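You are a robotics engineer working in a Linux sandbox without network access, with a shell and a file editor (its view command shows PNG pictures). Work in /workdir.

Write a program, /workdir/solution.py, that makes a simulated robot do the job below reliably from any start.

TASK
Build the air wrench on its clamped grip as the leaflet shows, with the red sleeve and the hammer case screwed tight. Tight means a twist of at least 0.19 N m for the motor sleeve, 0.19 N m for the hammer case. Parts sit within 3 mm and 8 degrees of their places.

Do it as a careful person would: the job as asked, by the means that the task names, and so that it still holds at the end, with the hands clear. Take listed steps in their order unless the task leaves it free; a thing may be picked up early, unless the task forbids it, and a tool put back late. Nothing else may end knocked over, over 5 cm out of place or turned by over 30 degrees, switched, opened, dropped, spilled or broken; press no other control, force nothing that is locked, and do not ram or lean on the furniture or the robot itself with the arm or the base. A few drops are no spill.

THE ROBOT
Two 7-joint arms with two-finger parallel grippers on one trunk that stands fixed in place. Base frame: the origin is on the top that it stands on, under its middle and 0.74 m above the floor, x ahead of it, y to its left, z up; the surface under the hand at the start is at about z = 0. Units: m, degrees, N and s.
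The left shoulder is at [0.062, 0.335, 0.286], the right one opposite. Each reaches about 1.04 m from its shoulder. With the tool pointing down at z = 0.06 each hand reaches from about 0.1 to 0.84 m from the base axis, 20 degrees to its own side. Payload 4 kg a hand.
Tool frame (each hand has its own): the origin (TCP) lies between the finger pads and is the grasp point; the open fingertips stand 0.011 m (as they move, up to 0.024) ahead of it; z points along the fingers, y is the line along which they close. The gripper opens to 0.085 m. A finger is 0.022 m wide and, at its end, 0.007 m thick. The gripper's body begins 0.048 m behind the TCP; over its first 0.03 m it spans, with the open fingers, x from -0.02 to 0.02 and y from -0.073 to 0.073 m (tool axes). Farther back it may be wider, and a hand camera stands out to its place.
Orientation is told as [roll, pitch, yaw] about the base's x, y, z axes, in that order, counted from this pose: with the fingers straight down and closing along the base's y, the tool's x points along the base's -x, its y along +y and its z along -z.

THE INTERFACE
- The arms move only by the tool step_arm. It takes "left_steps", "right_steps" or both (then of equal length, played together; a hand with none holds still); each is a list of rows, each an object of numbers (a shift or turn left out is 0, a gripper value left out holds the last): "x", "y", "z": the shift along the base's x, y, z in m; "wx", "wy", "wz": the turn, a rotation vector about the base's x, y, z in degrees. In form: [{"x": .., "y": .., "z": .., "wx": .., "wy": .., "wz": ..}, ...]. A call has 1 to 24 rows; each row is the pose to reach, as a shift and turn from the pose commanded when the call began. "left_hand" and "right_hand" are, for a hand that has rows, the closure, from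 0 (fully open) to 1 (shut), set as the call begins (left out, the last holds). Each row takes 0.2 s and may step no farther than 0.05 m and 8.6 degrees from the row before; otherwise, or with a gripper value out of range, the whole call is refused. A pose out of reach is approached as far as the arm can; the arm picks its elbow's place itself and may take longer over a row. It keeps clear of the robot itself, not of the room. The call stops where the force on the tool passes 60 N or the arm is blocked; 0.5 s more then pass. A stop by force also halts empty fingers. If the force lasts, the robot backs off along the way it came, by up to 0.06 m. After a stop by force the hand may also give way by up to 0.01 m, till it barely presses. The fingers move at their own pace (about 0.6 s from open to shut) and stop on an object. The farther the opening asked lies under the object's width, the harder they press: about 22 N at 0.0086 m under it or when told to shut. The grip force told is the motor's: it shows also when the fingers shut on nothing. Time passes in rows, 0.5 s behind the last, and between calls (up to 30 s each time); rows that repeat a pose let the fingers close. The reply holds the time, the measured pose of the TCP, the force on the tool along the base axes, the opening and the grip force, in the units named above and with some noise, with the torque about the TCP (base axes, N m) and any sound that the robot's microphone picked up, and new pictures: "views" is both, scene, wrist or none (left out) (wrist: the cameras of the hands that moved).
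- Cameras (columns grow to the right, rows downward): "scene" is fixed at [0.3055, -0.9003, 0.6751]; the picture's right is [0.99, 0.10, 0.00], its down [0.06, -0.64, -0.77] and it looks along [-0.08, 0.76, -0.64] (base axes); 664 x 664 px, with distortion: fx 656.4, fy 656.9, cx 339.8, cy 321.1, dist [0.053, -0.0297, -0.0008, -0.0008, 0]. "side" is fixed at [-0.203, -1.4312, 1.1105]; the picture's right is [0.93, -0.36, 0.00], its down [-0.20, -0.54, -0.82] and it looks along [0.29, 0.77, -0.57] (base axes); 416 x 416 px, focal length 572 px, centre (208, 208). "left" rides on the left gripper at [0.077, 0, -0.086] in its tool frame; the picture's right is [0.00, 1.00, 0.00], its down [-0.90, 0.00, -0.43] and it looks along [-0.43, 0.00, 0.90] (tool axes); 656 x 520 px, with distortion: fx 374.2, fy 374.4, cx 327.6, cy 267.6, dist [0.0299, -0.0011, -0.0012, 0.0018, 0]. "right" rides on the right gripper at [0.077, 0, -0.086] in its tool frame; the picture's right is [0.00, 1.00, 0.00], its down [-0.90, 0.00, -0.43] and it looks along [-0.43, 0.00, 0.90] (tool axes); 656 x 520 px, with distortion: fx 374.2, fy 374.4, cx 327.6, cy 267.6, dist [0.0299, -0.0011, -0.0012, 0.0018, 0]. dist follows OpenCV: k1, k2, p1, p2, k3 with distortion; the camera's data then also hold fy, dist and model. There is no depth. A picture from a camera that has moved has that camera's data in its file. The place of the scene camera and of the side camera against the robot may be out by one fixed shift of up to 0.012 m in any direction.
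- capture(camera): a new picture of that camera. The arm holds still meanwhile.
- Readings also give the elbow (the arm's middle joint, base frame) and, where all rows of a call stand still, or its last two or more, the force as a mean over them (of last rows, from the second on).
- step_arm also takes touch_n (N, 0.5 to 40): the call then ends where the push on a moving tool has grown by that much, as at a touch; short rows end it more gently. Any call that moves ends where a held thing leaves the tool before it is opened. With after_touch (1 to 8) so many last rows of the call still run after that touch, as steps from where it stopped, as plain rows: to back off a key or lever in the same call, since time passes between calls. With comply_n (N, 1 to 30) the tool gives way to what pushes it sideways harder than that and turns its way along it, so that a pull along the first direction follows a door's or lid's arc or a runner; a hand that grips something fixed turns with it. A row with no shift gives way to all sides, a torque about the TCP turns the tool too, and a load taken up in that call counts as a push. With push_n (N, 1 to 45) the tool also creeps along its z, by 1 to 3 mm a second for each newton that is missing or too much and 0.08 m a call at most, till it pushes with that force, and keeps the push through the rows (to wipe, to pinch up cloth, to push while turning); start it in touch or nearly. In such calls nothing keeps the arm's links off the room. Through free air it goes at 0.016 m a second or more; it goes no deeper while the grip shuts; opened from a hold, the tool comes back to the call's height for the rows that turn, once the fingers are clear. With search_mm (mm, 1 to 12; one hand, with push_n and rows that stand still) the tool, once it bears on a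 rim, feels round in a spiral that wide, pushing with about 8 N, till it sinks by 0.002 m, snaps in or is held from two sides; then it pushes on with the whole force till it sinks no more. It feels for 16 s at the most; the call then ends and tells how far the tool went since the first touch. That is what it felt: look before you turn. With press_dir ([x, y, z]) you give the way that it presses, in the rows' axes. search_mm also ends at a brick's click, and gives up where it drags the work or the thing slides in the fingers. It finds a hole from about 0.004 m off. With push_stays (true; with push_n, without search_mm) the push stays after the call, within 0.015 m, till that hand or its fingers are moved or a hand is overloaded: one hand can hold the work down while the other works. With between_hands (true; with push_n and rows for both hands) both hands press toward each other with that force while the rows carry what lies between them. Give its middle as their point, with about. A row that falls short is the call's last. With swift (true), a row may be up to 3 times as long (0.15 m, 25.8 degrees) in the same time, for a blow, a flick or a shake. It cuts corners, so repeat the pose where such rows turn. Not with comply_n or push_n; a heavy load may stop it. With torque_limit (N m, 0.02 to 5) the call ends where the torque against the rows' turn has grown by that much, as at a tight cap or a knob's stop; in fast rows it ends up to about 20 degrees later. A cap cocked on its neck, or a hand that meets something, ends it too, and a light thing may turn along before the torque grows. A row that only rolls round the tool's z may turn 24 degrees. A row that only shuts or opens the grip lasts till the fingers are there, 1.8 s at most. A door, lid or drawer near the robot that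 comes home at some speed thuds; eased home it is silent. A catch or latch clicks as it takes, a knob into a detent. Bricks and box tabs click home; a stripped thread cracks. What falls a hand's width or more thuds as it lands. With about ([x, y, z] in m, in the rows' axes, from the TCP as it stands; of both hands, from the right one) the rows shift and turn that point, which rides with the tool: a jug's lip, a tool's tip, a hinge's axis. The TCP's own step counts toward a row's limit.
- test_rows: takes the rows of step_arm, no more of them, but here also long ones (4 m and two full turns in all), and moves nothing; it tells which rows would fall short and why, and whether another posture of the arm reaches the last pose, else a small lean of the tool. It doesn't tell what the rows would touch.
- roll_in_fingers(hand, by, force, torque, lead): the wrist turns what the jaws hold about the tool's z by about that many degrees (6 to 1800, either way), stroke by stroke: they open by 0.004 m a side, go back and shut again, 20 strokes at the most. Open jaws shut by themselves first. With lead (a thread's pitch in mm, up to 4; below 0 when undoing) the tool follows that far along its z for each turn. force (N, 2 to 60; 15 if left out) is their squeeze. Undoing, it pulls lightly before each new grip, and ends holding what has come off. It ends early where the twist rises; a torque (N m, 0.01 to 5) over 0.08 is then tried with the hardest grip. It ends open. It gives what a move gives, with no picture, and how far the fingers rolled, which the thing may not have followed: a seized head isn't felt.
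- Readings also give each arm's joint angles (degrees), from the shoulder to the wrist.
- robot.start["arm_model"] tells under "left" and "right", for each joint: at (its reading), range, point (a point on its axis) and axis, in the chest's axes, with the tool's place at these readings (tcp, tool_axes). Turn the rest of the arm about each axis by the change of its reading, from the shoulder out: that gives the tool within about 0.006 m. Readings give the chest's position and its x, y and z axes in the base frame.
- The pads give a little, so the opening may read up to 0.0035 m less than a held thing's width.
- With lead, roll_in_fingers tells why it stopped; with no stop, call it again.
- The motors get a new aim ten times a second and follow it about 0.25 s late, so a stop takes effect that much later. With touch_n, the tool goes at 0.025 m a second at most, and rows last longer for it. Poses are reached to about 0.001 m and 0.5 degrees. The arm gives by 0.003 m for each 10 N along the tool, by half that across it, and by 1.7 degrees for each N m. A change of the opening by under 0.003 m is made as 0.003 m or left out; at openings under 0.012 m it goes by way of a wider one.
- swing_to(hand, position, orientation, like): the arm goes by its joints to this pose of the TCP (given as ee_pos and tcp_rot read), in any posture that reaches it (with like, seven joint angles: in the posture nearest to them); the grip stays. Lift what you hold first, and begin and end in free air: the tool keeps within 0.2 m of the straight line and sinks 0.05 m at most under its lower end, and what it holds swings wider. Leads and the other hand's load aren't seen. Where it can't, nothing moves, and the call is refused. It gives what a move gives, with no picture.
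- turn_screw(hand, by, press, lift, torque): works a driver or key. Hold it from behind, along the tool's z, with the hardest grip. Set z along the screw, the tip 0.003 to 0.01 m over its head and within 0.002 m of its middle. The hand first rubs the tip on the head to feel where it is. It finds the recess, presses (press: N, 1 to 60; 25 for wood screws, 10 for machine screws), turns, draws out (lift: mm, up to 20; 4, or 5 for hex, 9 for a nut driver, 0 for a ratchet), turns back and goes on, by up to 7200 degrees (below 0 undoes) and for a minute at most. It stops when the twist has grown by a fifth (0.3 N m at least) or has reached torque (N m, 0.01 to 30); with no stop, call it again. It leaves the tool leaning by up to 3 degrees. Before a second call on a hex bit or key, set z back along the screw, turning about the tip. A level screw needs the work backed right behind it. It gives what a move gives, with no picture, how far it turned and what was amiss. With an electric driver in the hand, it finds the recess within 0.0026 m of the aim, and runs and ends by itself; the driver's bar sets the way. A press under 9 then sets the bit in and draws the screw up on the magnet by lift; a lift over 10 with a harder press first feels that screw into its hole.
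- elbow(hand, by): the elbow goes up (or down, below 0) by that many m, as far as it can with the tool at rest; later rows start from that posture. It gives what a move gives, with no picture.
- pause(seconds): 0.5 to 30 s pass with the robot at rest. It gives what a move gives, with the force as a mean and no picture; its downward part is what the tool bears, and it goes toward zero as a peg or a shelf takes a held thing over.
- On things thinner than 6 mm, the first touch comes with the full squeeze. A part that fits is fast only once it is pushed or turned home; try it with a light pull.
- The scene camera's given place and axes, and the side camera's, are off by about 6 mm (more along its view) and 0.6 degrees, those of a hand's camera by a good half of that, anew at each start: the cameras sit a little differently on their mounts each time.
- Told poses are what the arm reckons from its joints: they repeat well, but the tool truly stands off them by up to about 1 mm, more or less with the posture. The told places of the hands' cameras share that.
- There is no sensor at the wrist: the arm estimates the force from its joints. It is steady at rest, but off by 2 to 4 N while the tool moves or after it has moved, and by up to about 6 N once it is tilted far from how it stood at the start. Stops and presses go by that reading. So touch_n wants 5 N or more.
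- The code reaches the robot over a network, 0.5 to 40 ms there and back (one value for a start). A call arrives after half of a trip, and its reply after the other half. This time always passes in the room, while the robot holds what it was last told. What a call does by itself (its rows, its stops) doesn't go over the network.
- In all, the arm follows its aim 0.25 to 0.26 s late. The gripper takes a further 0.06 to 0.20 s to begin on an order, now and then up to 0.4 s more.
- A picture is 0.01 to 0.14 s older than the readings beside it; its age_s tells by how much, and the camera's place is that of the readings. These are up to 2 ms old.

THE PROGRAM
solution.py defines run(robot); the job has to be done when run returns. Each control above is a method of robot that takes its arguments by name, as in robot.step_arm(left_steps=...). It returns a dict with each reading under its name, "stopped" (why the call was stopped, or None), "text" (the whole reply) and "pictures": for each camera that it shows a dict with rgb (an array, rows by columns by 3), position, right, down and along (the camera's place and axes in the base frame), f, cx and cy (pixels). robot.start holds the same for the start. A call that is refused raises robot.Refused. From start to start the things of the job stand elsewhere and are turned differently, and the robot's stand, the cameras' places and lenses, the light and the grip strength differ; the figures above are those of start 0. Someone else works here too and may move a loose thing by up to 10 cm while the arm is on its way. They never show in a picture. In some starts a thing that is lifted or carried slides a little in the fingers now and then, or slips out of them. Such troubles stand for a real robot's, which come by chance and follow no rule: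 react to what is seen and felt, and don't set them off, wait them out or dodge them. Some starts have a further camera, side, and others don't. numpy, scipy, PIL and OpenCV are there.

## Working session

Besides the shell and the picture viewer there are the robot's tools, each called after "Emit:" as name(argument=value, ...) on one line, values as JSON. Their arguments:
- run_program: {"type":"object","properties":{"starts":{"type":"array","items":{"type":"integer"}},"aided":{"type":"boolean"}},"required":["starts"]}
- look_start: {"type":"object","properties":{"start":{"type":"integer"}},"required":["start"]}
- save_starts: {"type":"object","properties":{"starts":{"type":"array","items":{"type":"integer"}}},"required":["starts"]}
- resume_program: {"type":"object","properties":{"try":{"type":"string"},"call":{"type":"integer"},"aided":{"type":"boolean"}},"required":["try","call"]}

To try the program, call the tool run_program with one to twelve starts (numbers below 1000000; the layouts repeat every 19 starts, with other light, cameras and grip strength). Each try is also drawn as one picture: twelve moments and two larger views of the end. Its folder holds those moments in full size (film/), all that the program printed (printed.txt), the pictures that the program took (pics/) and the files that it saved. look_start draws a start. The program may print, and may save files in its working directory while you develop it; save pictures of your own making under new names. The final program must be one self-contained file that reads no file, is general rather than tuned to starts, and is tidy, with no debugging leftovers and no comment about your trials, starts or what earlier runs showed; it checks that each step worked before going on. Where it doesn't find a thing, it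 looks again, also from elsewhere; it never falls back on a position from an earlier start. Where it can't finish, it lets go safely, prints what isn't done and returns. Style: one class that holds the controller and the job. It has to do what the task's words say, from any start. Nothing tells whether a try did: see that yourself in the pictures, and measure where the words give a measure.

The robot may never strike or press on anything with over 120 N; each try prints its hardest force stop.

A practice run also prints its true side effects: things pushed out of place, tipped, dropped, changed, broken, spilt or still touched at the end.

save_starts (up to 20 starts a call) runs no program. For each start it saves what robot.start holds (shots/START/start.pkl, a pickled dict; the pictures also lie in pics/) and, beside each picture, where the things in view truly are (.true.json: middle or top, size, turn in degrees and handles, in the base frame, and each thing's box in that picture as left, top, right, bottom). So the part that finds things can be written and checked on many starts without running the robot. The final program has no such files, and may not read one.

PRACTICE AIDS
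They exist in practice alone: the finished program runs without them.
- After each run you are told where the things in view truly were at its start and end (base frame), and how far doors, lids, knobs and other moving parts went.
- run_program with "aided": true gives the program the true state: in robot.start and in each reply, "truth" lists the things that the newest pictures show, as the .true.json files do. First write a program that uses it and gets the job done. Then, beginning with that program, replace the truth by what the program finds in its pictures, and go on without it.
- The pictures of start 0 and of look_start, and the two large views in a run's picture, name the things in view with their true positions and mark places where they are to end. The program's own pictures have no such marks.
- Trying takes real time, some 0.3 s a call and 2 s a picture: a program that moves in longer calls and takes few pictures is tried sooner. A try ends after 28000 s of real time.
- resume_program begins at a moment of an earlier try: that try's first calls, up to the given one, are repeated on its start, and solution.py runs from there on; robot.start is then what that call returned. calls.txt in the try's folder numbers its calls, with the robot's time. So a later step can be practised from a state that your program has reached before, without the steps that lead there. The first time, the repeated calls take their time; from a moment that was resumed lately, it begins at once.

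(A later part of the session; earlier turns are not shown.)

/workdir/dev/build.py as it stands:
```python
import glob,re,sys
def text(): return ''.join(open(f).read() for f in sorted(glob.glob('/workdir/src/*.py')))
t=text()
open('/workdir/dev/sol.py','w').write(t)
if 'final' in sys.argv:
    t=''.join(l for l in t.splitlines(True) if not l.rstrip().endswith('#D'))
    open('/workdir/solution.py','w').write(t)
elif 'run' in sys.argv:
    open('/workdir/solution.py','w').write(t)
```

Emit:
run_program(starts=[4032,4033,4034,4035,4036,4037,4038,4039,4040,12002,12005,12009], aided=true)

```text
start 4032: the program ran to its end; ended at 1897 s after 1043 calls; force stops 0; side effects: none; picture: runs/027_start4032/film.png
truly, at the start (base frame, m): sealed bearing middle [0.263, 0.014, 0.005], turned -15.0 degrees; sealed bearing middle [0.341, 0.02, 0.005], turned 128.0 degrees; bronze end plate middle [0.415, 0.009, 0.006], turned -142.0 degrees; vane rotor middle [0.254, -0.473, 0.041], turned 76.0 degrees; motor cylinder middle [0.258, 0.088, 0.02], turned 30.0 degrees; vane middle [0.34, 0.266, 0.023], turned 9.0 degrees; vane middle [0.346, 0.231, 0.023], turned 9.0 degrees; vane middle [0.351, 0.197, 0.023], turned 9.0 degrees; vane middle [0.357, 0.162, 0.023], turned 9.0 degrees; vane middle [0.362, 0.127, 0.023], turned 9.0 degrees; vane middle [0.368, 0.093, 0.023], turned 9.0 degrees; alloy end plate middle [0.001, 0.13, 0.006], turned 103.0 degrees; hammer cage middle [0.098, -0.052, 0.022], turned -15.0 degrees; cam bush middle [0.341, -0.334, 0.006], turned -78.0 degrees; hammer pin middle [0.295, -0.134, 0.015], turned -109.0 degrees; hammer pin middle [0.455, -0.054, 0.015], turned 123.0 degrees
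truly, at the end (base frame, m): sealed bearing middle [0.253, -0.075, 0.105], turned -86.0 degrees; sealed bearing middle [0.253, -0.075, 0.043], turned 117.0 degrees; bronze end plate middle [0.252, -0.075, 0.048], turned 99.0 degrees; vane rotor middle [0.252, -0.075, 0.082], turned 155.0 degrees; motor cylinder middle [0.252, -0.075, 0.074], turned 99.0 degrees; vane middle [0.247, -0.088, 0.074], turned -115.0 degrees; vane middle [0.238, -0.076, 0.074], turned -175.0 degrees; vane middle [0.245, -0.064, 0.074], turned 125.0 degrees; vane middle [0.258, -0.062, 0.074], turned -115.0 degrees; vane middle [0.261, -0.086, 0.074], turned -56.0 degrees; vane middle [0.266, -0.073, 0.074], turned 7.0 degrees; hammer cage middle [0.252, -0.075, 0.132], turned -81.0 degrees; cam bush middle [0.252, -0.075, 0.13], turned -33.0 degrees; hammer pin middle [0.25, -0.059, 0.139], turned -69.0 degrees; hammer pin middle [0.255, -0.09, 0.139], turned 107.0 degrees; cam spring middle [0.252, -0.075, 0.145], turned 30.0 degrees
Trying again: the vane is not in the fingers
Trying again: the vane is not in the fingers
Trying again: the thread doesn't take the sleeve
Trying again: the anvil is not in the fingers

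start 4033: the program ran to its end; ended at 1406 s after 826 calls; force stops 0; side effects: none; picture: runs/027_start4033/film.png
truly, at the start (base frame, m): sealed bearing middle [0.044, 0.231, 0.005], turned 110.0 degrees; sealed bearing middle [0.224, -0.127, 0.005], turned -127.0 degrees; bronze end plate middle [0.415, 0.305, 0.006], turned 43.0 degrees; vane rotor middle [0.361, -0.071, 0.041], turned -12.0 degrees; motor cylinder middle [0.094, 0.156, 0.02], turned 142.0 degrees; vane middle [0.29, 0.316, 0.023], turned 9.0 degrees; vane middle [0.296, 0.281, 0.023], turned 9.0 degrees; vane middle [0.301, 0.247, 0.023], turned 9.0 degrees; vane middle [0.307, 0.212, 0.023], turned 9.0 degrees; vane middle [0.312, 0.177, 0.023], turned 9.0 degrees; vane middle [0.318, 0.143, 0.023], turned 9.0 degrees; alloy end plate middle [0.153, 0.04, 0.006], turned 74.0 degrees; hammer cage middle [0.21, 0.22, 0.022], turned -110.0 degrees; cam bush middle [0.182, -0.209, 0.006], turned 113.0 degrees; hammer pin middle [0.217, 0.029, 0.015], turned -61.0 degrees; hammer pin middle [0.431, -0.159, 0.015], turned -70.0 degrees
truly, at the end (base frame, m): sealed bearing middle [0.203, -0.025, 0.105], turned -171.0 degrees; sealed bearing middle [0.203, -0.025, 0.043], turned -138.0 degrees; bronze end plate middle [0.203, -0.025, 0.048], turned -81.0 degrees; vane rotor middle [0.203, -0.025, 0.082], turned -21.0 degrees; motor cylinder middle [0.202, -0.025, 0.074], turned -81.0 degrees; vane middle [0.211, -0.036, 0.074], turned 127.0 degrees; vane middle [0.198, -0.039, 0.074], turned 70.0 degrees; vane middle [0.188, -0.027, 0.074], turned 9.0 degrees; vane middle [0.194, -0.014, 0.074], turned 129.0 degrees; vane middle [0.208, -0.012, 0.074],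 turned 71.0 degrees; vane middle [0.216, -0.023, 0.074], turned 8.0 degrees; alloy end plate middle [0.203, -0.025, 0.1], turned 99.0 degrees; hammer cage middle [0.203, -0.025, 0.132], turned -82.0 degrees; cam bush middle [0.203, -0.025, 0.13], turned 83.0 degrees; hammer pin middle [0.2, -0.01, 0.139], turned -59.0 degrees; cam spring middle [0.203, -0.025, 0.145], turned -69.0 degrees
Trying again: the bush is not in the fingers

start 4034: the program ran to its end; ended at 1526 s after 877 calls; force stops 0; side effects: none; picture: runs/027_start4034/film.png
truly, at the start (base frame, m): sealed bearing middle [0.339, 0.2, 0.005], turned 79.0 degrees; sealed bearing middle [0.207, 0.018, 0.005], turned -35.0 degrees; bronze end plate middle [0.459, -0.171, 0.006], turned -10.0 degrees; vane rotor middle [0.37, -0.233, 0.041], turned -106.0 degrees; motor cylinder middle [0.35, 0.004, 0.02], turned -97.0 degrees; vane middle [0.39, 0.216, 0.023], turned 9.0 degrees; vane middle [0.396, 0.181, 0.023], turned 9.0 degrees; vane middle [0.401, 0.147, 0.023], turned 9.0 degrees; vane middle [0.407, 0.112, 0.023], turned 9.0 degrees; vane middle [0.412, 0.077, 0.023], turned 9.0 degrees; vane middle [0.418, 0.043, 0.023], turned 9.0 degrees; alloy end plate middle [0.19, 0.24, 0.006], turned 59.0 degrees; hammer cage middle [0.311, -0.33, 0.022], turned -57.0 degrees; cam bush middle [0.26, -0.552, 0.006], turned 112.0 degrees; hammer pin middle [0.424, -0.268, 0.015], turned -62.0 degrees; hammer pin middle [0.454, -0.119, 0.015], turned 73.0 degrees
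truly, at the end (base frame, m): bronze end plate middle [0.303, -0.125, 0.048], turned -81.0 degrees; vane rotor middle [0.302, -0.125, 0.082], turned -84.0 degrees; motor cylinder middle [0.303, -0.125, 0.074], turned -81.0 degrees; vane middle [0.316, -0.124, 0.074], turned 6.0 degrees; vane middle [0.297, -0.138, 0.074], turned -113.0 degrees; vane middle [0.294, -0.113, 0.074], turned -54.0 degrees; vane middle [0.288, -0.127, 0.074], turned 7.0 degrees; alloy end plate middle [0.303, -0.124, 0.1], turned 99.0 degrees; hammer cage middle [0.303, -0.125, 0.132], turned -81.0 degrees; cam bush middle [0.303, -0.124, 0.13], turned -171.0 degrees; hammer pin middle [0.305, -0.14, 0.139], turned -41.0 degrees; cam spring middle [0.303, -0.125, 0.145], turned -86.0 degrees; drive anvil middle [0.303, -0.124, 0.169], turned 100.0 degrees; motor sleeve middle [0.302, -0.125, 0.075], turned -51.0 degrees; hammer case middle [0.302, -0.125, 0.149], turned 110.0 degrees; green cell middle [0.401, -0.601, 0.025], turned -81.0 degrees
Trying again: the cage is not in the fingers
Trying again: the spring is not in the fingers
Trying again: the spring is not where it was
Trying again: the anvil has moved

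start 4035: the program ran to its end; ended at 1399 s after 810 calls; force stops 0; side effects: none; picture: runs/027_start4035/film.png
truly, at the start (base frame, m): sealed bearing middle [0.363, -0.035, 0.005], turned 141.0 degrees; sealed bearing middle [0.363, 0.106, 0.005], turned -178.0 degrees; bronze end plate middle [0.237, 0.293, 0.006], turned 11.0 degrees; vane rotor middle [0.438, 0.096, 0.041], turned -136.0 degrees; motor cylinder middle [0.135, 0.149, 0.02], turned -95.0 degrees; vane middle [0.34, 0.366, 0.023], turned 9.0 degrees; vane middle [0.346, 0.331, 0.023], turned 9.0 degrees; vane middle [0.351, 0.297, 0.023], turned 9.0 degrees; vane middle [0.357, 0.262, 0.023], turned 9.0 degrees; vane middle [0.362, 0.227, 0.023], turned 9.0 degrees; vane middle [0.368, 0.193, 0.023], turned 9.0 degrees; alloy end plate middle [0.057, 0.223, 0.006], turned 81.0 degrees; hammer cage middle [0.263, 0.212, 0.022], turned -143.0 degrees; cam bush middle [0.381, -0.35, 0.006], turned 74.0 degrees; cam spring middle [0.156, 0.087, 0.009], turned 61.0 degrees; drive anvil middle [0.489, -0.335, 0.012], turned 113.0 degrees
truly, at the end (base frame, m): sealed bearing middle [0.253, 0.025, 0.043], turned 129.0 degrees; sealed bearing middle [0.252, 0.025, 0.105], turned -159.0 degrees; bronze end plate middle [0.253, 0.025, 0.048], turned 99.0 degrees; vane rotor middle [0.253, 0.025, 0.082], turned -142.0 degrees; motor cylinder middle [0.252, 0.026, 0.074], turned -81.0 degrees; vane middle [0.239, 0.023, 0.074], turned -172.0 degrees; vane middle [0.261, 0.015, 0.074], turned -52.0 degrees; vane middle [0.248, 0.013, 0.074], turned -109.0 degrees; vane middle [0.258, 0.039, 0.074], turned 69.0 degrees; vane middle [0.244, 0.037, 0.074], turned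 128.0 degrees; vane middle [0.267, 0.027, 0.074], turned 10.0 degrees; alloy end plate middle [0.252, 0.025, 0.1], turned 99.0 degrees; hammer cage middle [0.252, 0.026, 0.132], turned -81.0 degrees; cam bush middle [0.252, 0.026, 0.13], turned 129.0 degrees; cam spring middle [0.252, 0.025, 0.145], turned 22.0 degrees; drive anvil middle [0.253, 0.025, 0.169], turned -82.0 degrees
Trying again: the anvil has moved

start 4036: the program ran to its end; ended at 1322 s after 764 calls; force stops 0; side effects: none; picture: runs/027_start4036/film.png
truly, at the start (base frame, m): sealed bearing middle [0.302, 0.36, 0.005], turned -139.0 degrees; sealed bearing middle [0.276, 0.085, 0.005], turned 19.0 degrees; bronze end plate middle [0.182, 0.116, 0.006], turned -10.0 degrees; vane rotor middle [0.555, -0.385, 0.041], turned -146.0 degrees; motor cylinder middle [0.088, 0.087, 0.02], turned -36.0 degrees; vane middle [0.34, 0.316, 0.023], turned 9.0 degrees; vane middle [0.346, 0.281, 0.023], turned 9.0 degrees; vane middle [0.351, 0.247, 0.023], turned 9.0 degrees; vane middle [0.357, 0.212, 0.023], turned 9.0 degrees; vane middle [0.362, 0.177, 0.023], turned 9.0 degrees; vane middle [0.368, 0.143, 0.023], turned 9.0 degrees; alloy end plate middle [0.23, 0.276, 0.006], turned -5.0 degrees; hammer cage middle [0.438, -0.021, 0.022], turned -60.0 degrees; cam bush middle [0.47, -0.099, 0.006], turned 169.0 degrees; hammer pin middle [0.347, -0.347, 0.015], turned -98.0 degrees; hammer pin middle [0.316, -0.092, 0.015], turned 73.0 degrees
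truly, at the end (base frame, m): sealed bearing middle [0.252, -0.025, 0.105], turned 173.0 degrees; bronze end plate middle [0.252, -0.025, 0.048], turned 99.0 degrees; vane rotor middle [0.252, -0.025, 0.082], turned -79.0 degrees; vane middle [0.243, -0.015, 0.074], turned 132.0 degrees; alloy end plate middle [0.252, -0.025, 0.1], turned 99.0 degrees; hammer cage middle [0.252, -0.025, 0.132], turned -81.0 degrees; cam bush middle [0.252, -0.025, 0.13], turned -178.0 degrees; hammer pin middle [0.249, -0.01, 0.139], turned -45.0 degrees; hammer pin middle [0.254, -0.04, 0.139], turned 63.0 degrees; cam spring middle [0.252, -0.025, 0.145], turned -127.0 degrees; drive anvil middle [0.252, -0.025, 0.169], turned -78.0 degrees; motor sleeve middle [0.252, -0.025, 0.075], turned 80.0 degrees; hammer case middle [0.252, -0.025, 0.149], turned -24.0 degrees; green cell middle [0.351, -0.501, 0.025], turned -81.0 degrees; green cell middle [0.358, -0.543, 0.025], turned -81.0 degrees; green cell middle [0.364, -0.584, 0.025], turned -81.0 degrees

start 4037: the program ran to its end; ended at 2045 s after 1073 calls; force stops 0; side effects: none; picture: runs/027_start4037/film.png
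truly, at the start (base frame, m): sealed bearing middle [0.431, 0.049, 0.005], turned -27.0 degrees; sealed bearing middle [0.4, 0.363, 0.005], turned -68.0 degrees; bronze end plate middle [0.166, 0.37, 0.006], turned 65.0 degrees; vane rotor middle [0.129, -0.23, 0.041], turned -72.0 degrees; motor cylinder middle [0.272, 0.191, 0.02], turned -127.0 degrees; vane middle [0.34, 0.366, 0.023], turned 9.0 degrees; vane middle [0.346, 0.331, 0.023], turned 9.0 degrees; vane middle [0.351, 0.297, 0.023], turned 9.0 degrees; vane middle [0.357, 0.262, 0.023], turned 9.0 degrees; vane middle [0.362, 0.227, 0.023], turned 9.0 degrees; vane middle [0.368, 0.193, 0.023], turned 9.0 degrees; alloy end plate middle [0.184, 0.143, 0.006], turned -15.0 degrees; hammer cage middle [0.565, -0.184, 0.022], turned 152.0 degrees; cam bush middle [0.197, 0.041, 0.006], turned -142.0 degrees; hammer pin middle [0.396, -0.012, 0.015], turned 17.0 degrees; hammer pin middle [0.482, -0.172, 0.015], turned 62.0 degrees
truly, at the end (base frame, m): sealed bearing middle [0.252, 0.025, 0.043], turned -100.0 degrees; sealed bearing middle [0.252, 0.025, 0.105], turned -141.0 degrees; bronze end plate middle [0.252, 0.026, 0.048], turned 99.0 degrees; vane rotor middle [0.252, 0.025, 0.082], turned 160.0 degrees; motor cylinder middle [0.253, 0.025, 0.074], turned -81.0 degrees; vane middle [0.261, 0.015, 0.074], turned -49.0 degrees; vane middle [0.247, 0.013, 0.074], turned -110.0 degrees; alloy end plate middle [0.252, 0.025, 0.1], turned -81.0 degrees; hammer cage middle [0.252, 0.026, 0.132], turned -81.0 degrees; cam bush middle [0.252, 0.026, 0.13], turned 99.0 degrees; hammer pin middle [0.255, 0.01, 0.139], turned 37.0 degrees; hammer pin middle [0.25, 0.04, 0.139], turned 115.0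 degrees; cam spring middle [0.252, 0.026, 0.145], turned 82.0 degrees; drive anvil middle [0.252, 0.025, 0.169], turned -80.0 degrees; motor sleeve middle [0.252, 0.025, 0.075], turned -95.0 degrees; hammer case middle [0.252, 0.025, 0.149], turned -38.0 degrees
Trying again: the bronze plate sits awry in the fingers
Trying again: the alloy plate is not in the fingers
Trying again: the alloy plate is not where it was
Trying again: the bearing is not in the fingers
Trying again: the sleeve is not in the fingers
Trying again: the thread doesn't take the sleeve
Trying again: the sleeve has moved
Trying again: the anvil has moved

start 4038: the program ran to its end; ended at 1424 s after 822 calls; force stops 0; side effects: none; picture: runs/027_start4038/film.png
truly, at the start (base frame, m): sealed bearing middle [0.313, -0.037, 0.005], turned -123.0 degrees; sealed bearing middle [0.083, 0.169, 0.005], turned 150.0 degrees; bronze end plate middle [0.454, 0.403, 0.006], turned 141.0 degrees; vane rotor middle [0.294, -0.23, 0.041], turned -88.0 degrees; motor cylinder middle [0.435, 0.258, 0.02], turned 50.0 degrees; vane middle [0.34, 0.366, 0.023], turned 9.0 degrees; vane middle [0.346, 0.331, 0.023], turned 9.0 degrees; vane middle [0.351, 0.297, 0.023], turned 9.0 degrees; vane middle [0.357, 0.262, 0.023], turned 9.0 degrees; vane middle [0.362, 0.227, 0.023], turned 9.0 degrees; vane middle [0.368, 0.193, 0.023], turned 9.0 degrees; alloy end plate middle [0.172, 0.295, 0.006], turned -80.0 degrees; hammer cage middle [0.361, -0.257, 0.022], turned 88.0 degrees; cam bush middle [0.158, -0.092, 0.006], turned 130.0 degrees; hammer pin middle [0.295, -0.35, 0.015], turned 4.0 degrees; hammer pin middle [0.319, -0.125, 0.015], turned 128.0 degrees
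truly, at the end (base frame, m): sealed bearing middle [0.252, 0.025, 0.043], turned -123.0 degrees; sealed bearing middle [0.253, 0.025, 0.105], turned -131.0 degrees; bronze end plate middle [0.253, 0.025, 0.048], turned 99.0 degrees; vane rotor middle [0.253, 0.025, 0.082], turned -80.0 degrees; motor cylinder middle [0.253, 0.025, 0.074], turned -81.0 degrees; vane middle [0.261, 0.015, 0.074], turned -48.0 degrees; vane middle [0.244, 0.034, 0.074], turned 130.0 degrees; vane middle [0.258, 0.037, 0.074], turned 70.0 degrees; vane middle [0.268, 0.027, 0.074], turned 9.0 degrees; alloy end plate middle [0.253, 0.025, 0.1], turned 99.0 degrees; hammer cage middle [0.252, 0.024, 0.132], turned 99.0 degrees; cam bush middle [0.252, 0.024, 0.13], turned 158.0 degrees; hammer pin middle [0.25, 0.04, 0.139], turned 26.0 degrees; hammer pin middle [0.255, 0.009, 0.139], turned 134.0 degrees; cam spring middle [0.253, 0.025, 0.145], turned 154.0 degrees; drive anvil middle [0.252, 0.025, 0.169], turned -80.0 degrees

start 4039: the program ran to its end; ended at 1716 s after 909 calls; force stops 0; side effects: none; picture: runs/027_start4039/film.png
truly, at the start (base frame, m): sealed bearing middle [0.429, 0.087, 0.005], turned 21.0 degrees; sealed bearing middle [0.428, 0.2, 0.005], turned 173.0 degrees; bronze end plate middle [0.248, 0.247, 0.006], turned 146.0 degrees; vane rotor middle [0.388, -0.014, 0.041], turned -67.0 degrees; motor cylinder middle [0.164, 0.264, 0.02], turned -164.0 degrees; vane middle [0.34, 0.366, 0.023], turned 9.0 degrees; vane middle [0.346, 0.331, 0.023], turned 9.0 degrees; vane middle [0.351, 0.297, 0.023], turned 9.0 degrees; vane middle [0.357, 0.262, 0.023], turned 9.0 degrees; vane middle [0.362, 0.227, 0.023], turned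 9.0 degrees; vane middle [0.368, 0.193, 0.023], turned 9.0 degrees; alloy end plate middle [0.139, 0.016, 0.006], turned -161.0 degrees; hammer cage middle [0.274, 0.158, 0.022], turned 9.0 degrees; cam bush middle [0.352, 0.099, 0.006], turned -163.0 degrees; hammer pin middle [0.313, -0.023, 0.015], turned -106.0 degrees; hammer pin middle [0.285, -0.147, 0.015], turned -49.0 degrees
truly, at the end (base frame, m): sealed bearing middle [0.253, 0.025, 0.105], turned -51.0 degrees; sealed bearing middle [0.253, 0.025, 0.043], turned 122.0 degrees; bronze end plate middle [0.253, 0.025, 0.048], turned -81.0 degrees; vane rotor middle [0.253, 0.025, 0.082], turned -3.0 degrees; motor cylinder middle [0.253, 0.025, 0.074], turned -82.0 degrees; vane middle [0.24, 0.033, 0.074], turned -36.0 degrees; vane middle [0.265, 0.031, 0.074], turned 24.0 degrees; alloy end plate middle [0.253, 0.025, 0.1], turned -81.0 degrees; hammer cage middle [0.253, 0.025, 0.132], turned -81.0 degrees; cam bush middle [0.252, 0.025, 0.13], turned -141.0 degrees; hammer pin middle [0.255, 0.01, 0.139], turned -48.0 degrees; cam spring middle [0.252, 0.025, 0.145], turned -103.0 degrees; drive anvil middle [0.252, 0.025, 0.169], turned -80.0 degrees; motor sleeve middle [0.252, 0.025, 0.075], turned 69.0 degrees; hammer case middle [0.252, 0.025, 0.149], turned -73.0 degrees; green cell middle [0.364, -0.534, 0.025], turned -81.0 degrees
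Trying again: the vane is not in the fingers
Trying again: the anvil is not in the fingers

start 4040: the program ran to its end; ended at 1519 s after 883 calls; force stops 0; side effects: none; picture: runs/027_start4040/film.png
truly, at the start (base frame, m): sealed bearing middle [0.153, 0.332, 0.005], turned 93.0 degrees; sealed bearing middle [0.163, 0.509, 0.005], turned -51.0 degrees; bronze end plate middle [0.109, 0.225, 0.006], turned 57.0 degrees; vane rotor middle [0.334, -0.013, 0.041], turned -171.0 degrees; motor cylinder middle [0.22, 0.425, 0.02], turned 84.0 degrees; vane middle [0.34, 0.466, 0.023], turned 9.0 degrees; vane middle [0.346, 0.431, 0.023], turned 9.0 degrees; vane middle [0.351, 0.397, 0.023], turned 9.0 degrees; vane middle [0.357, 0.362, 0.023], turned 9.0 degrees; vane middle [0.362, 0.327, 0.023], turned 9.0 degrees; vane middle [0.368, 0.293, 0.023], turned 9.0 degrees; alloy end plate middle [0.164, 0.09, 0.006], turned 69.0 degrees; hammer cage middle [0.256, -0.051, 0.022], turned 1.0 degrees; cam bush middle [0.374, 0.225, 0.006], turned -99.0 degrees; hammer pin middle [0.439, 0.125, 0.015], turned 6.0 degrees; hammer pin middle [0.426, 0.196, 0.015], turned 1.0 degrees
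truly, at the end (base frame, m): sealed bearing middle [0.252, 0.126, 0.105], turned 92.0 degrees; sealed bearing middle [0.252, 0.125, 0.043], turned -162.0 degrees; bronze end plate middle [0.253, 0.125, 0.048], turned 99.0 degrees; vane rotor middle [0.252, 0.125, 0.082], turned 156.0 degrees; motor cylinder middle [0.252, 0.126, 0.074], turned -81.0 degrees; alloy end plate middle [0.252, 0.126, 0.1], turned 99.0 degrees; hammer cage middle [0.252, 0.125, 0.132], turned 99.0 degrees; cam spring middle [0.252, 0.125, 0.145], turned 121.0 degrees; drive anvil middle [0.252, 0.125, 0.169], turned -81.0 degrees; motor sleeve middle [0.252, 0.125, 0.075], turned 69.0 degrees; hammer case middle [0.252, 0.125, 0.149], turned -41.0 degrees; green cell middle [0.377, -0.517, 0.025], turned -81.0 degrees; green cell middle [0.371, -0.476, 0.025], turned -81.0 degrees; green cell middle [0.364, -0.434, 0.025], turned -81.0 degrees; green cell middle [0.431, -0.509, 0.025], turned -81.0 degrees; green cell middle [0.424, -0.467, 0.025], turned -81.0 degrees
Trying again: the rotor is not where it was
Trying again: the rotor has moved

start 12002: the program ran to its end; ended at 1757 s after 964 calls; force stops 0; side effects: none; picture: runs/027_start12002/film.png
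truly, at the start (base frame, m): sealed bearing middle [0.272, 0.189, 0.005], turned 168.0 degrees; sealed bearing middle [0.198, -0.049, 0.005], turned 4.0 degrees; bronze end plate middle [0.108, -0.11, 0.006], turned -146.0 degrees; vane rotor middle [0.188, -0.311, 0.041], turned -37.0 degrees; motor cylinder middle [0.254, 0.069, 0.02], turned -115.0 degrees; vane middle [0.39, 0.216, 0.023], turned 9.0 degrees; vane middle [0.396, 0.181, 0.023], turned 9.0 degrees; vane middle [0.401, 0.147, 0.023], turned 9.0 degrees; vane middle [0.407, 0.112, 0.023], turned 9.0 degrees; vane middle [0.412, 0.077, 0.023], turned 9.0 degrees; vane middle [0.418, 0.043, 0.023], turned 9.0 degrees; alloy end plate middle [0.283, -0.017, 0.006], turned 74.0 degrees; hammer cage middle [0.606, -0.348, 0.022], turned 166.0 degrees; cam bush middle [0.329, -0.18, 0.006], turned -153.0 degrees; hammer pin middle [0.327, -0.373, 0.015], turned 173.0 degrees; hammer pin middle [0.324, -0.401, 0.015], turned 39.0 degrees
truly, at the end (base frame, m): sealed bearing middle [0.302, -0.125, 0.105], turned 137.0 degrees; sealed bearing middle [0.302, -0.125, 0.043], turned -7.0 degrees; bronze end plate middle [0.303, -0.125, 0.048], turned -81.0 degrees; vane rotor middle [0.302, -0.125, 0.082], turned -81.0 degrees; motor cylinder middle [0.303, -0.125, 0.074], turned -81.0 degrees; vane middle [0.308, -0.111, 0.074], turned -111.0 degrees; vane middle [0.293, -0.114, 0.074], turned -50.0 degrees; vane middle [0.297, -0.138, 0.074], turned -110.0 degrees; vane middle [0.31, -0.135, 0.074], turned -51.0 degrees; vane middle [0.287, -0.128, 0.074], turned 9.0 degrees; vane middle [0.316, -0.123, 0.074], turned 7.0 degrees; alloy end plate middle [0.303, -0.125, 0.1], turned -81.0 degrees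; hammer cage middle [0.302, -0.125, 0.132], turned -80.0 degrees; cam bush middle [0.302, -0.125, 0.13], turned -57.0 degrees; hammer pin middle [0.299, -0.11, 0.139], turned -137.0 degrees; hammer pin middle [0.305, -0.141, 0.139], turned 161.0 degrees
Trying again: the alloy plate is not where it was
Trying again: the thread doesn't take the sleeve
Trying again: the anvil has moved
Trying again: the anvil stood out of line

start 12005: the program ran to its end; ended at 1702 s after 861 calls; force stops 0; side effects: none; picture: runs/027_start12005/film.png
truly, at the start (base frame, m): sealed bearing middle [0.475, 0.048, 0.005], turned -113.0 degrees; sealed bearing middle [0.222, -0.139, 0.005], turned -91.0 degrees; bronze end plate middle [0.449, -0.035, 0.006], turned 31.0 degrees; vane rotor middle [0.264, -0.416, 0.041], turned -169.0 degrees; motor cylinder middle [0.178, 0.2, 0.02], turned 27.0 degrees; vane middle [0.39, 0.216, 0.023], turned 9.0 degrees; vane middle [0.396, 0.181, 0.023], turned 9.0 degrees; vane middle [0.401, 0.147, 0.023], turned 9.0 degrees; vane middle [0.407, 0.112, 0.023], turned 9.0 degrees; vane middle [0.412, 0.077, 0.023], turned 9.0 degrees; vane middle [0.418, 0.043, 0.023], turned 9.0 degrees; alloy end plate middle [0.309, 0.25, 0.006], turned -137.0 degrees; hammer cage middle [0.305, -0.215, 0.022], turned -62.0 degrees; cam bush middle [0.232, -0.07, 0.006], turned 118.0 degrees; hammer pin middle [0.465, -0.49, 0.015], turned -106.0 degrees; hammer pin middle [0.348, -0.282, 0.015], turned -158.0 degrees
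truly, at the end (base frame, m): sealed bearing middle [0.302, -0.125, 0.043], turned 146.0 degrees; sealed bearing middle [0.302, -0.125, 0.105], turned -123.0 degrees; bronze end plate middle [0.302, -0.125, 0.048], turned 99.0 degrees; vane rotor middle [0.302, -0.125, 0.082], turned -143.0 degrees; motor cylinder middle [0.302, -0.125, 0.074], turned 99.0 degrees; alloy end plate middle [0.303, -0.125, 0.1], turned 99.0 degrees; hammer cage middle [0.302, -0.124, 0.132], turned -81.0 degrees; cam bush middle [0.302, -0.125, 0.13], turned 128.0 degrees; hammer pin middle [0.299, -0.109, 0.139], turned -35.0 degrees; cam spring middle [0.302, -0.125, 0.145], turned 84.0 degrees; drive anvil middle [0.302, -0.125, 0.169], turned 99.0 degrees; motor sleeve middle [0.302, -0.125, 0.075], turned -10.0 degrees; hammer case middle [0.302, -0.125, 0.149], turned 40.0 degrees; green cell middle [0.401, -0.601, 0.025], turned -81.0 degrees; green cell middle [0.408, -0.643, 0.025], turned -81.0 degrees; green cell middle [0.454, -0.593, 0.025], turned -81.0 degrees
Trying again: the vane is not where it was
Trying again: the anvil stood out of line

start 12009: the program ran to its end; ended at 2209 s after 1119 calls; force stops 0; side effects: none; picture: runs/027_start12009/film.png
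truly, at the start (base frame, m): sealed bearing middle [0.459, 0.147, 0.005], turned -13.0 degrees; sealed bearing middle [0.51, 0.296, 0.005], turned -111.0 degrees; bronze end plate middle [0.207, 0.066, 0.006], turned 155.0 degrees; vane rotor middle [0.359, -0.027, 0.041], turned -53.0 degrees; motor cylinder middle [0.187, 0.183, 0.02], turned 48.0 degrees; vane middle [0.39, 0.216, 0.023], turned 9.0 degrees; vane middle [0.396, 0.181, 0.023], turned 9.0 degrees; vane middle [0.401, 0.147, 0.023], turned 9.0 degrees; vane middle [0.407, 0.112, 0.023], turned 9.0 degrees; vane middle [0.412, 0.077, 0.023], turned 9.0 degrees; vane middle [0.418, 0.043, 0.023], turned 9.0 degrees; alloy end plate middle [0.242, -0.215, 0.006], turned 165.0 degrees; hammer cage middle [0.406, -0.191, 0.022], turned -167.0 degrees; cam bush middle [0.163, -0.03, 0.006], turned 139.0 degrees; hammer pin middle [0.381, -0.451, 0.015], turned -50.0 degrees; hammer pin middle [0.648, -0.424, 0.015], turned -129.0 degrees
truly, at the end (base frame, m): sealed bearing middle [0.302, -0.125, 0.105], turned 80.0 degrees; sealed bearing middle [0.302, -0.125, 0.043], turned 167.0 degrees; bronze end plate middle [0.302, -0.125, 0.048], turned 99.0 degrees; vane rotor middle [0.302, -0.125, 0.082], turned -81.0 degrees; motor cylinder middle [0.303, -0.125, 0.074], turned 98.0 degrees; vane middle [0.307, -0.112, 0.074], turned -112.0 degrees; vane middle [0.288, -0.127, 0.074], turned 8.0 degrees; vane middle [0.311, -0.136, 0.074], turned 129.0 degrees; vane middle [0.293, -0.114, 0.074], turned 127.0 degrees; vane middle [0.297, -0.138, 0.074], turned -109.0 degrees; vane middle [0.316, -0.123, 0.074], turned 7.0 degrees; alloy end plate middle [0.303, -0.125, 0.1], turned 99.0 degrees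; hammer cage middle [0.302, -0.125, 0.132], turned -79.0 degrees; cam bush middle [0.302, -0.125, 0.13], turned 148.0 degrees; hammer pin middle [0.305, -0.141, 0.139], turned 5.0 degrees; hammer pin middle [0.299, -0.11, 0.139], turned -22.0 degrees
Trying again: the cylinder is not in the fingers
Trying again: the vane is not in the fingers
Trying again: the vane was raked
Trying again: the vane was raked
Trying again: the vane was raked
Trying again: the vane was raked
Trying again: the vane is not in the fingers
Trying again: the vane was raked
Trying again: the vane was raked
Trying again: the pin is not in the fingers
Trying again: the pin is not in the fingers
Trying again: the pin was raked
Trying again: the pin was raked
Trying again: the pin is not in the fingers
Trying again: the anvil sits awry in the fingers
Trying again: the anvil stood out of line
```

```bash
cd /workdir; grep -h "DRAG\|SQUARE" runs/027*/log.txt | head -80; wc -l src/*.py
```

```text
1456   DRAG 1 -22 0.30 0.14 0.14 [-0.4 -0.4 0.0]
1468   DRAG 1 -16 0.32 0.30 0.11 [-0.4 -0.4 0.0]
1480   DRAG 1 -20 0.32 0.32 0.16 [0.0 -0.8 0.0]
1490   DRAG 1 -18 0.32 0.30 0.17 [0.0 -0.8 0.0]
1500   DRAG 1 -16 0.31 0.28 0.14 [-0.4 -0.8 0.0]
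1512   DRAG 1 -18 0.32 0.29 0.15 [-0.4 -0.4 0.0]
1522   DRAG 1 -20 0.29 0.28 0.13 [0.0 -0.8 0.0]
1535   DRAG 1 -18 0.32 0.28 0.17 [-0.4 -0.4 0.0]
1547   DRAG 1 -20 0.31 0.30 0.16 [0.0 -0.4 0.0]
1557   DRAG 1 -20 0.30 0.29 0.17 [0.0 -0.8 0.0]
1568   DRAG 1 -20 0.31 0.30 0.18 [-0.4 -0.4 0.0]
1578   DRAG 1 -22 0.29 0.29 0.12 [-0.4 -0.8 0.0]
1588   DRAG 1 -18 0.29 0.29 0.16 [-0.4 -0.4 0.0]
1597   DRAG 1 -20 0.28 0.28 0.16 [-0.4 0.0 0.0]
1607   DRAG 1 -18 0.31 0.28 0.17 [0.0 -0.4 0.0]
1618   DRAG 1 -20 0.31 0.30 0.16 [-0.4 -0.4 0.0]
1628   DRAG 1 -18 0.30 0.27 0.17 [-0.4 -0.4 0.0]
1638   DRAG 1 -20 0.31 0.30 0.15 [0.0 -0.8 0.0]
1650   DRAG 1 -20 0.32 0.29 0.15 [-0.4 -0.8 0.0]
1660   DRAG 1 -16 0.32 0.30 0.13 [-0.4 -0.4 0.0]
1670   DRAG 1 -16 0.31 0.31 0.15 [-0.4 -0.4 0.0]
1681   DRAG 1 -20 0.32 0.32 0.19 [-0.4 -0.8 0.0]
1699   DRAG 1 -16 0.31 0.30 0.16 [-0.4 -0.8 0.0]
1718   DRAG 3 -22 0.34 0.34 0.13 [-0.4 0.0 0.0]
1718 SQUARE left -22
1752   DRAG 3 -2 0.34 0.33 0.14 [-0.4 -0.4 0.0]
1752 SQUARE left 0
1404   DRAG 1 -34 0.33 0.15 0.12 [-0.8 -0.4 0.0]
1414   DRAG 1 -32 0.31 0.31 0.11 [-0.4 0.0 0.0]
1424   DRAG 1 -38 0.30 0.30 0.13 [-0.4 0.0 0.0]
1436   DRAG 1 -36 0.31 0.31 0.12 [-0.4 0.0 0.0]
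1446   DRAG 1 -34 0.33 0.33 0.12 [-0.8 0.0 0.0]
1456   DRAG 1 -32 0.33 0.32 0.12 [-0.8 -0.4 0.0]
1466   DRAG 1 -34 0.33 0.33 0.12 [0.0 0.0 0.0]
1478   DRAG 1 -34 0.31 0.31 0.11 [0.4 0.0 0.0]
1490   DRAG 1 -32 0.31 0.31 0.11 [0.0 0.0 0.0]
1500   DRAG 1 -36 0.33 0.32 0.12 [0.4 0.4 0.0]
1512   DRAG 1 -30 0.32 0.32 0.11 [-0.4 -0.4 0.0]
1524   DRAG 1 -36 0.35 0.34 0.14 [0.0 0.0 0.0]
1535   DRAG 1 -36 0.35 0.33 0.15 [-0.4 -0.4 0.0]
1545   DRAG 1 -34 0.36 0.36 0.13 [-0.4 0.0 0.0]
1555   DRAG 1 -36 0.40 0.37 0.14 [-0.4 -0.4 0.0]
1565   DRAG 1 -36 0.36 0.35 0.15 [-0.4 0.0 0.0]
1577   DRAG 1 -36 0.37 0.36 0.14 [-0.4 0.0 0.0]
1587   DRAG 1 -34 0.37 0.37 0.14 [0.0 0.0 0.0]
1597   DRAG 1 -34 0.36 0.36 0.13 [-0.8 0.0 0.0]
1609   DRAG 1 -36 0.38 0.36 0.15 [0.0 0.0 0.0]
1620   DRAG 1 -36 0.37 0.37 0.16 [-0.4 -0.4 0.0]
1630   DRAG 1 -38 0.37 0.36 0.15 [0.0 0.0 0.0]
1647   DRAG 1 -36 0.38 0.37 0.15 [0.0 0.0 0.0]
1666   DRAG 3 -36 0.39 0.39 0.14 [-0.4 0.0 0.0]
1666 SQUARE right -34
1698   DRAG 3 2 0.38 0.38 0.16 [-0.4 -0.4 0.0]
1698 SQUARE right 0
1886   DRAG 1 -52 0.33 0.12 0.11 [0.0 -0.4 0.0]
1898   DRAG 1 -52 0.33 0.33 0.12 [0.0 -0.8 0.0]
1908   DRAG 1 -52 0.32 0.32 0.11 [0.0 -0.8 0.0]
1918   DRAG 1 -52 0.32 0.32 0.12 [0.0 -0.4 0.0]
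1931   DRAG 1 -52 0.33 0.33 0.11 [0.0 -0.8 0.0]
1943   DRAG 1 -52 0.34 0.34 0.11 [0.0 -0.4 0.0]
1954   DRAG 1 -50 0.34 0.32 0.13 [0.0 -0.4 0.0]
1966   DRAG 1 -52 0.32 0.32 0.10 [0.0 -0.4 0.0]
1978   DRAG 1 -54 0.34 0.33 0.12 [-0.4 -0.4 0.0]
1992   DRAG 1 -52 0.30 0.30 0.12 [0.0 -0.4 0.0]
2003   DRAG 1 -56 0.33 0.31 0.11 [0.0 -0.8 0.0]
2013   DRAG 1 -52 0.33 0.33 0.12 [0.0 -0.4 0.0]
2023   DRAG 1 -56 0.33 0.33 0.12 [-0.4 -0.8 0.0]
2035   DRAG 1 -54 0.34 0.32 0.11 [-0.4 -0.8 0.0]
2045   DRAG 1 -54 0.34 0.33 0.10 [-0.4 -0.8 0.0]
2057   DRAG 1 -52 0.34 0.34 0.13 [0.0 -0.8 0.0]
2068   DRAG 1 -52 0.34 0.34 0.13 [0.0 -0.4 0.0]
2080   DRAG 1 -54 0.35 0.33 0.11 [0.0 -0.8 0.0]
2090   DRAG 1 -54 0.33 0.33 0.12 [0.0 -0.8 0.0]
2103   DRAG 1 -54 0.35 0.34 0.12 [0.0 -0.8 0.0]
2115   DRAG 1 -56 0.36 0.35 0.12 [0.0 -0.8 0.0]
2126   DRAG 1 -56 0.35 0.34 0.12 [0.0 -0.8 0.0]
2144   DRAG 1 -56 0.34 0.33 0.11 [0.0 -0.8 0.0]
2166   DRAG 3 -52 0.43 0.43 0.13 [0.0 -0.4 0.0]
2166 SQUARE left -52
2203   DRAG 3 4 0.37 0.33 0.16 [-0.4 -0.4 0.0]
   176 src/00_base.py
    97 src/10_shapes.py
   138 src/12_kinds.py
    68 src/14_maps.py
    34 src/16_steps.py
   261 src/20_class.py
   196 src/30_vision.py
   262 src/32_find.py
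   254 src/40_plan.py
   733 src/50_job.py
  2219 total
```

```bash
cd /workdir; python3 dev/build.py final; wc solution.py; grep -n "#D" solution.py | head; awk 'length>120' solution.py | wc -l; python3 -m pyflakes solution.py 2>&1 | head; python3 -m py_compile solution.py && echo ok; grep -n "^class \|^def " solution.py
```

```text
  2117  13696 112178 solution.py
0
python3.13: No module named pyflakes
ok
25:def record(**fields):
30:def other_than(hand):
36:def unit(v):
40:def turn(axis, degrees):
44:def rotvec(R):
48:def frame(p=(0, 0, 0), R=np.eye(3)):
54:def spin(degrees):
58:def shifted(T, by):
62:def turned(T, R, about):
67:def apply(T, points):
72:def wrap(degrees, period=360):
76:def bearing_of(v):
80:def corners(low, high):
85:def box_skin(low, high, step):
92:def ring(radius, z, x=0, y=0, oval=(1, 1)):
101:def line(a, b, count=None):
109:def tube(outer, bottom, top, inner=0, x=0, y=0):
113:def flanks(body, eye):
123:def hidden(tubes, points, eye):
144:def inside(tubes, points):
151:def sample(image, uv, mode=cv2.INTER_LINEAR):
156:def pixel_shifts(span):
161:def robust_step(J, residual, weight, state, scale):
171:def twisted(T, twist):
179:def shape(tubes, edges, sides=None, **facts):
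185:def skin(tubes):
197:def fingertip(width):
202:def finger_hulls(width):
215:def finger_skin(opening, width):
225:def hand_skin():
235:def grip_shape():
253:def pad_shape(side):
274:def notches(z):
282:def slots(z):
287:def lugs(z):
294:def block(x, y, bottom, top):
303:def standing(material, level, outer, inner=0, tilt=0):
308:def lying(material, tilt=90, roll=90):
313:def hold(width, level, depth, azimuths=range(0, 360, 10), sides=(0, -8, 8), endwise=False):
324:def kind(name, tubes, edges, ways, holds, sides=slice(None), period=0, usual=1, reversible=False, rolls=True):
343:def plate(name, material, pocket_up):
421:def cells_of(points):
426:def relief(*clouds):
434:def grown(layer, by):
440:def opened(mask, radius):
445:def loose_part(sort, T, **facts):
454:def end_for_end(sort, T):
458:def middle_of(part):
462:def upright(part):
466:def points_of(part):
470:def overlap(part, other):
476:def around(point, radius):
484:def step(sort, z, entry, host, yaw=0, at=(0, 0), free=None, across=90, outside=0, pitches=(0,), lead=0, rides=False):
497:def leaflet():
516:class Builder:
2116:def run(robot):
```

```bash
cd /workdir; cat > dev/lint.py <<'EOF'
import ast, builtins, sys, symtable
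src=open('/workdir/solution.py').read()
tree=ast.parse(src)
top=symtable.symtable(src,'s','exec')
glob={s.get_name() for s in top.get_symbols() if s.is_assigned() or s.is_imported() or s.is_namespace()}
used=set()
def walk(t):
    for s in t.get_symbols():
        if s.is_global() and s.is_referenced():
            used.add(s.get_name())
            if s.get_name() not in glob and not hasattr(builtins,s.get_name()): print('undefined',t.get_name(),s.get_name())
        if t.get_type()=='function' and s.is_local() and not s.is_referenced() and s.get_name() not in('_','self') :
            kids=set()
            def coll(c):
                for k in c.get_children():
                    for q in k.get_symbols(): kids.add(q.get_name())
                    coll(k)
            coll(t)
            if s.get_name() not in kids: print('unused local',t.get_name(),s.get_name())
    for c in t.get_children(): walk(c)
walk(top)
print('unused globals',sorted(glob-used))
cls=[n for n in tree.body if isinstance(n,ast.ClassDef)][0]
meths={n.name for n in cls.body if isinstance(n,ast.FunctionDef)}
attrs={n.attr for n in ast.walk(tree) if isinstance(n,ast.Attribute)}
print('unused methods',meths-attrs)
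st={n.attr for n in ast.walk(tree) if isinstance(n,ast.Attribute) and isinstance(n.value,ast.Name) and n.value.id=='self' and isinstance(n.ctx,ast.Store)}
ld={n.attr for n in ast.walk(tree) if isinstance(n,ast.Attribute) and isinstance(n.value,ast.Name) and n.value.id=='self' and isinstance(n.ctx,ast.Load)}
print('stored not loaded',st-ld,'loaded not stored',ld-st-meths)
EOF
python3 dev/lint.py; sed -n 1,30p solution.py; grep -n "open(\|pickle\|truth\|print(" solution.py
```

```text
unused local box_skin step
unused local flanks bottom
unused local flanks top
unused local inside x
unused local inside y
unused local inside z
unused local hand_skin a
unused local spots top
unused local slots z
unused local slots pair
unused local block z
unused local kind material
unused local genexpr .0
unused local genexpr .0
unused local genexpr .0
unused local genexpr .0
unused local genexpr .0
unused local genexpr .0
unused local links points
unused local rows A
unused local genexpr .0
unused local genexpr .0
unused local genexpr .0
unused local genexpr .0
unused local genexpr .0
unused local fit body
unused local fit screens
unused local genexpr .0
unused local labels red
unused local labels blue
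unused local material names
unused local from_above uv
unused local genexpr .0
unused local settle span
unused local in_work points
unused local phantoms_at part
unused local phantoms_at within
unused local genexpr .0
unused local genexpr .0
unused local stack without
unused local heights without
unused local genexpr .0
unused local genexpr .0
unused local stations sort
unused local stations tilt
unused local genexpr .0
unused local raking leans
unused local genexpr .0
unused local stand_in views
unused local look_around obstacles
unused local genexpr .0
unused local verify spot
unused local verify others
unused local choose places
unused local genexpr .0
unused local genexpr .0
unused local genexpr .0
unused local follow_anvil seat
unused local genexpr .0
unused local proud seat
unused local genexpr .0
unused local genexpr .0
unused globals ['run']
unused methods {'__init__'}
stored not loaded set() loaded not stored set()
"""Builds the air wrench on its clamped grip, part by part, as the leaflet shows.

The hand cameras are calibrated on the grip, every part is found and measured by
fitting its edges, and each step is looked at before the next one begins.
Shapes are written in millimetres; everything else is in m, degrees and N.
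"""
import math
from contextlib import suppress
from itertools import product
from types import SimpleNamespace

import cv2
import numpy as np
from numpy.linalg import inv, norm
from scipy.spatial.transform import Rotation

MM = 0.001
X, Y, Z = np.eye(3)
DOWN = np.diag([-1.0, 1.0, -1.0])
HANDS = ("left", "right")
TIGHT = 0.5  # N m; the job asks for 0.19
RACK = 0.0165  # the height of the wooden racks


def record(**fields):
    """Named fields; a record is equal only to itself."""
    return SimpleNamespace(identity=object(), **fields)


def other_than(hand):
2092:                print("Trying again:", mishap)
2109:            print(f"Gave up: {reason}. Not built in: {left}.")
2113:            print("The hands are not clear:", reason)
```

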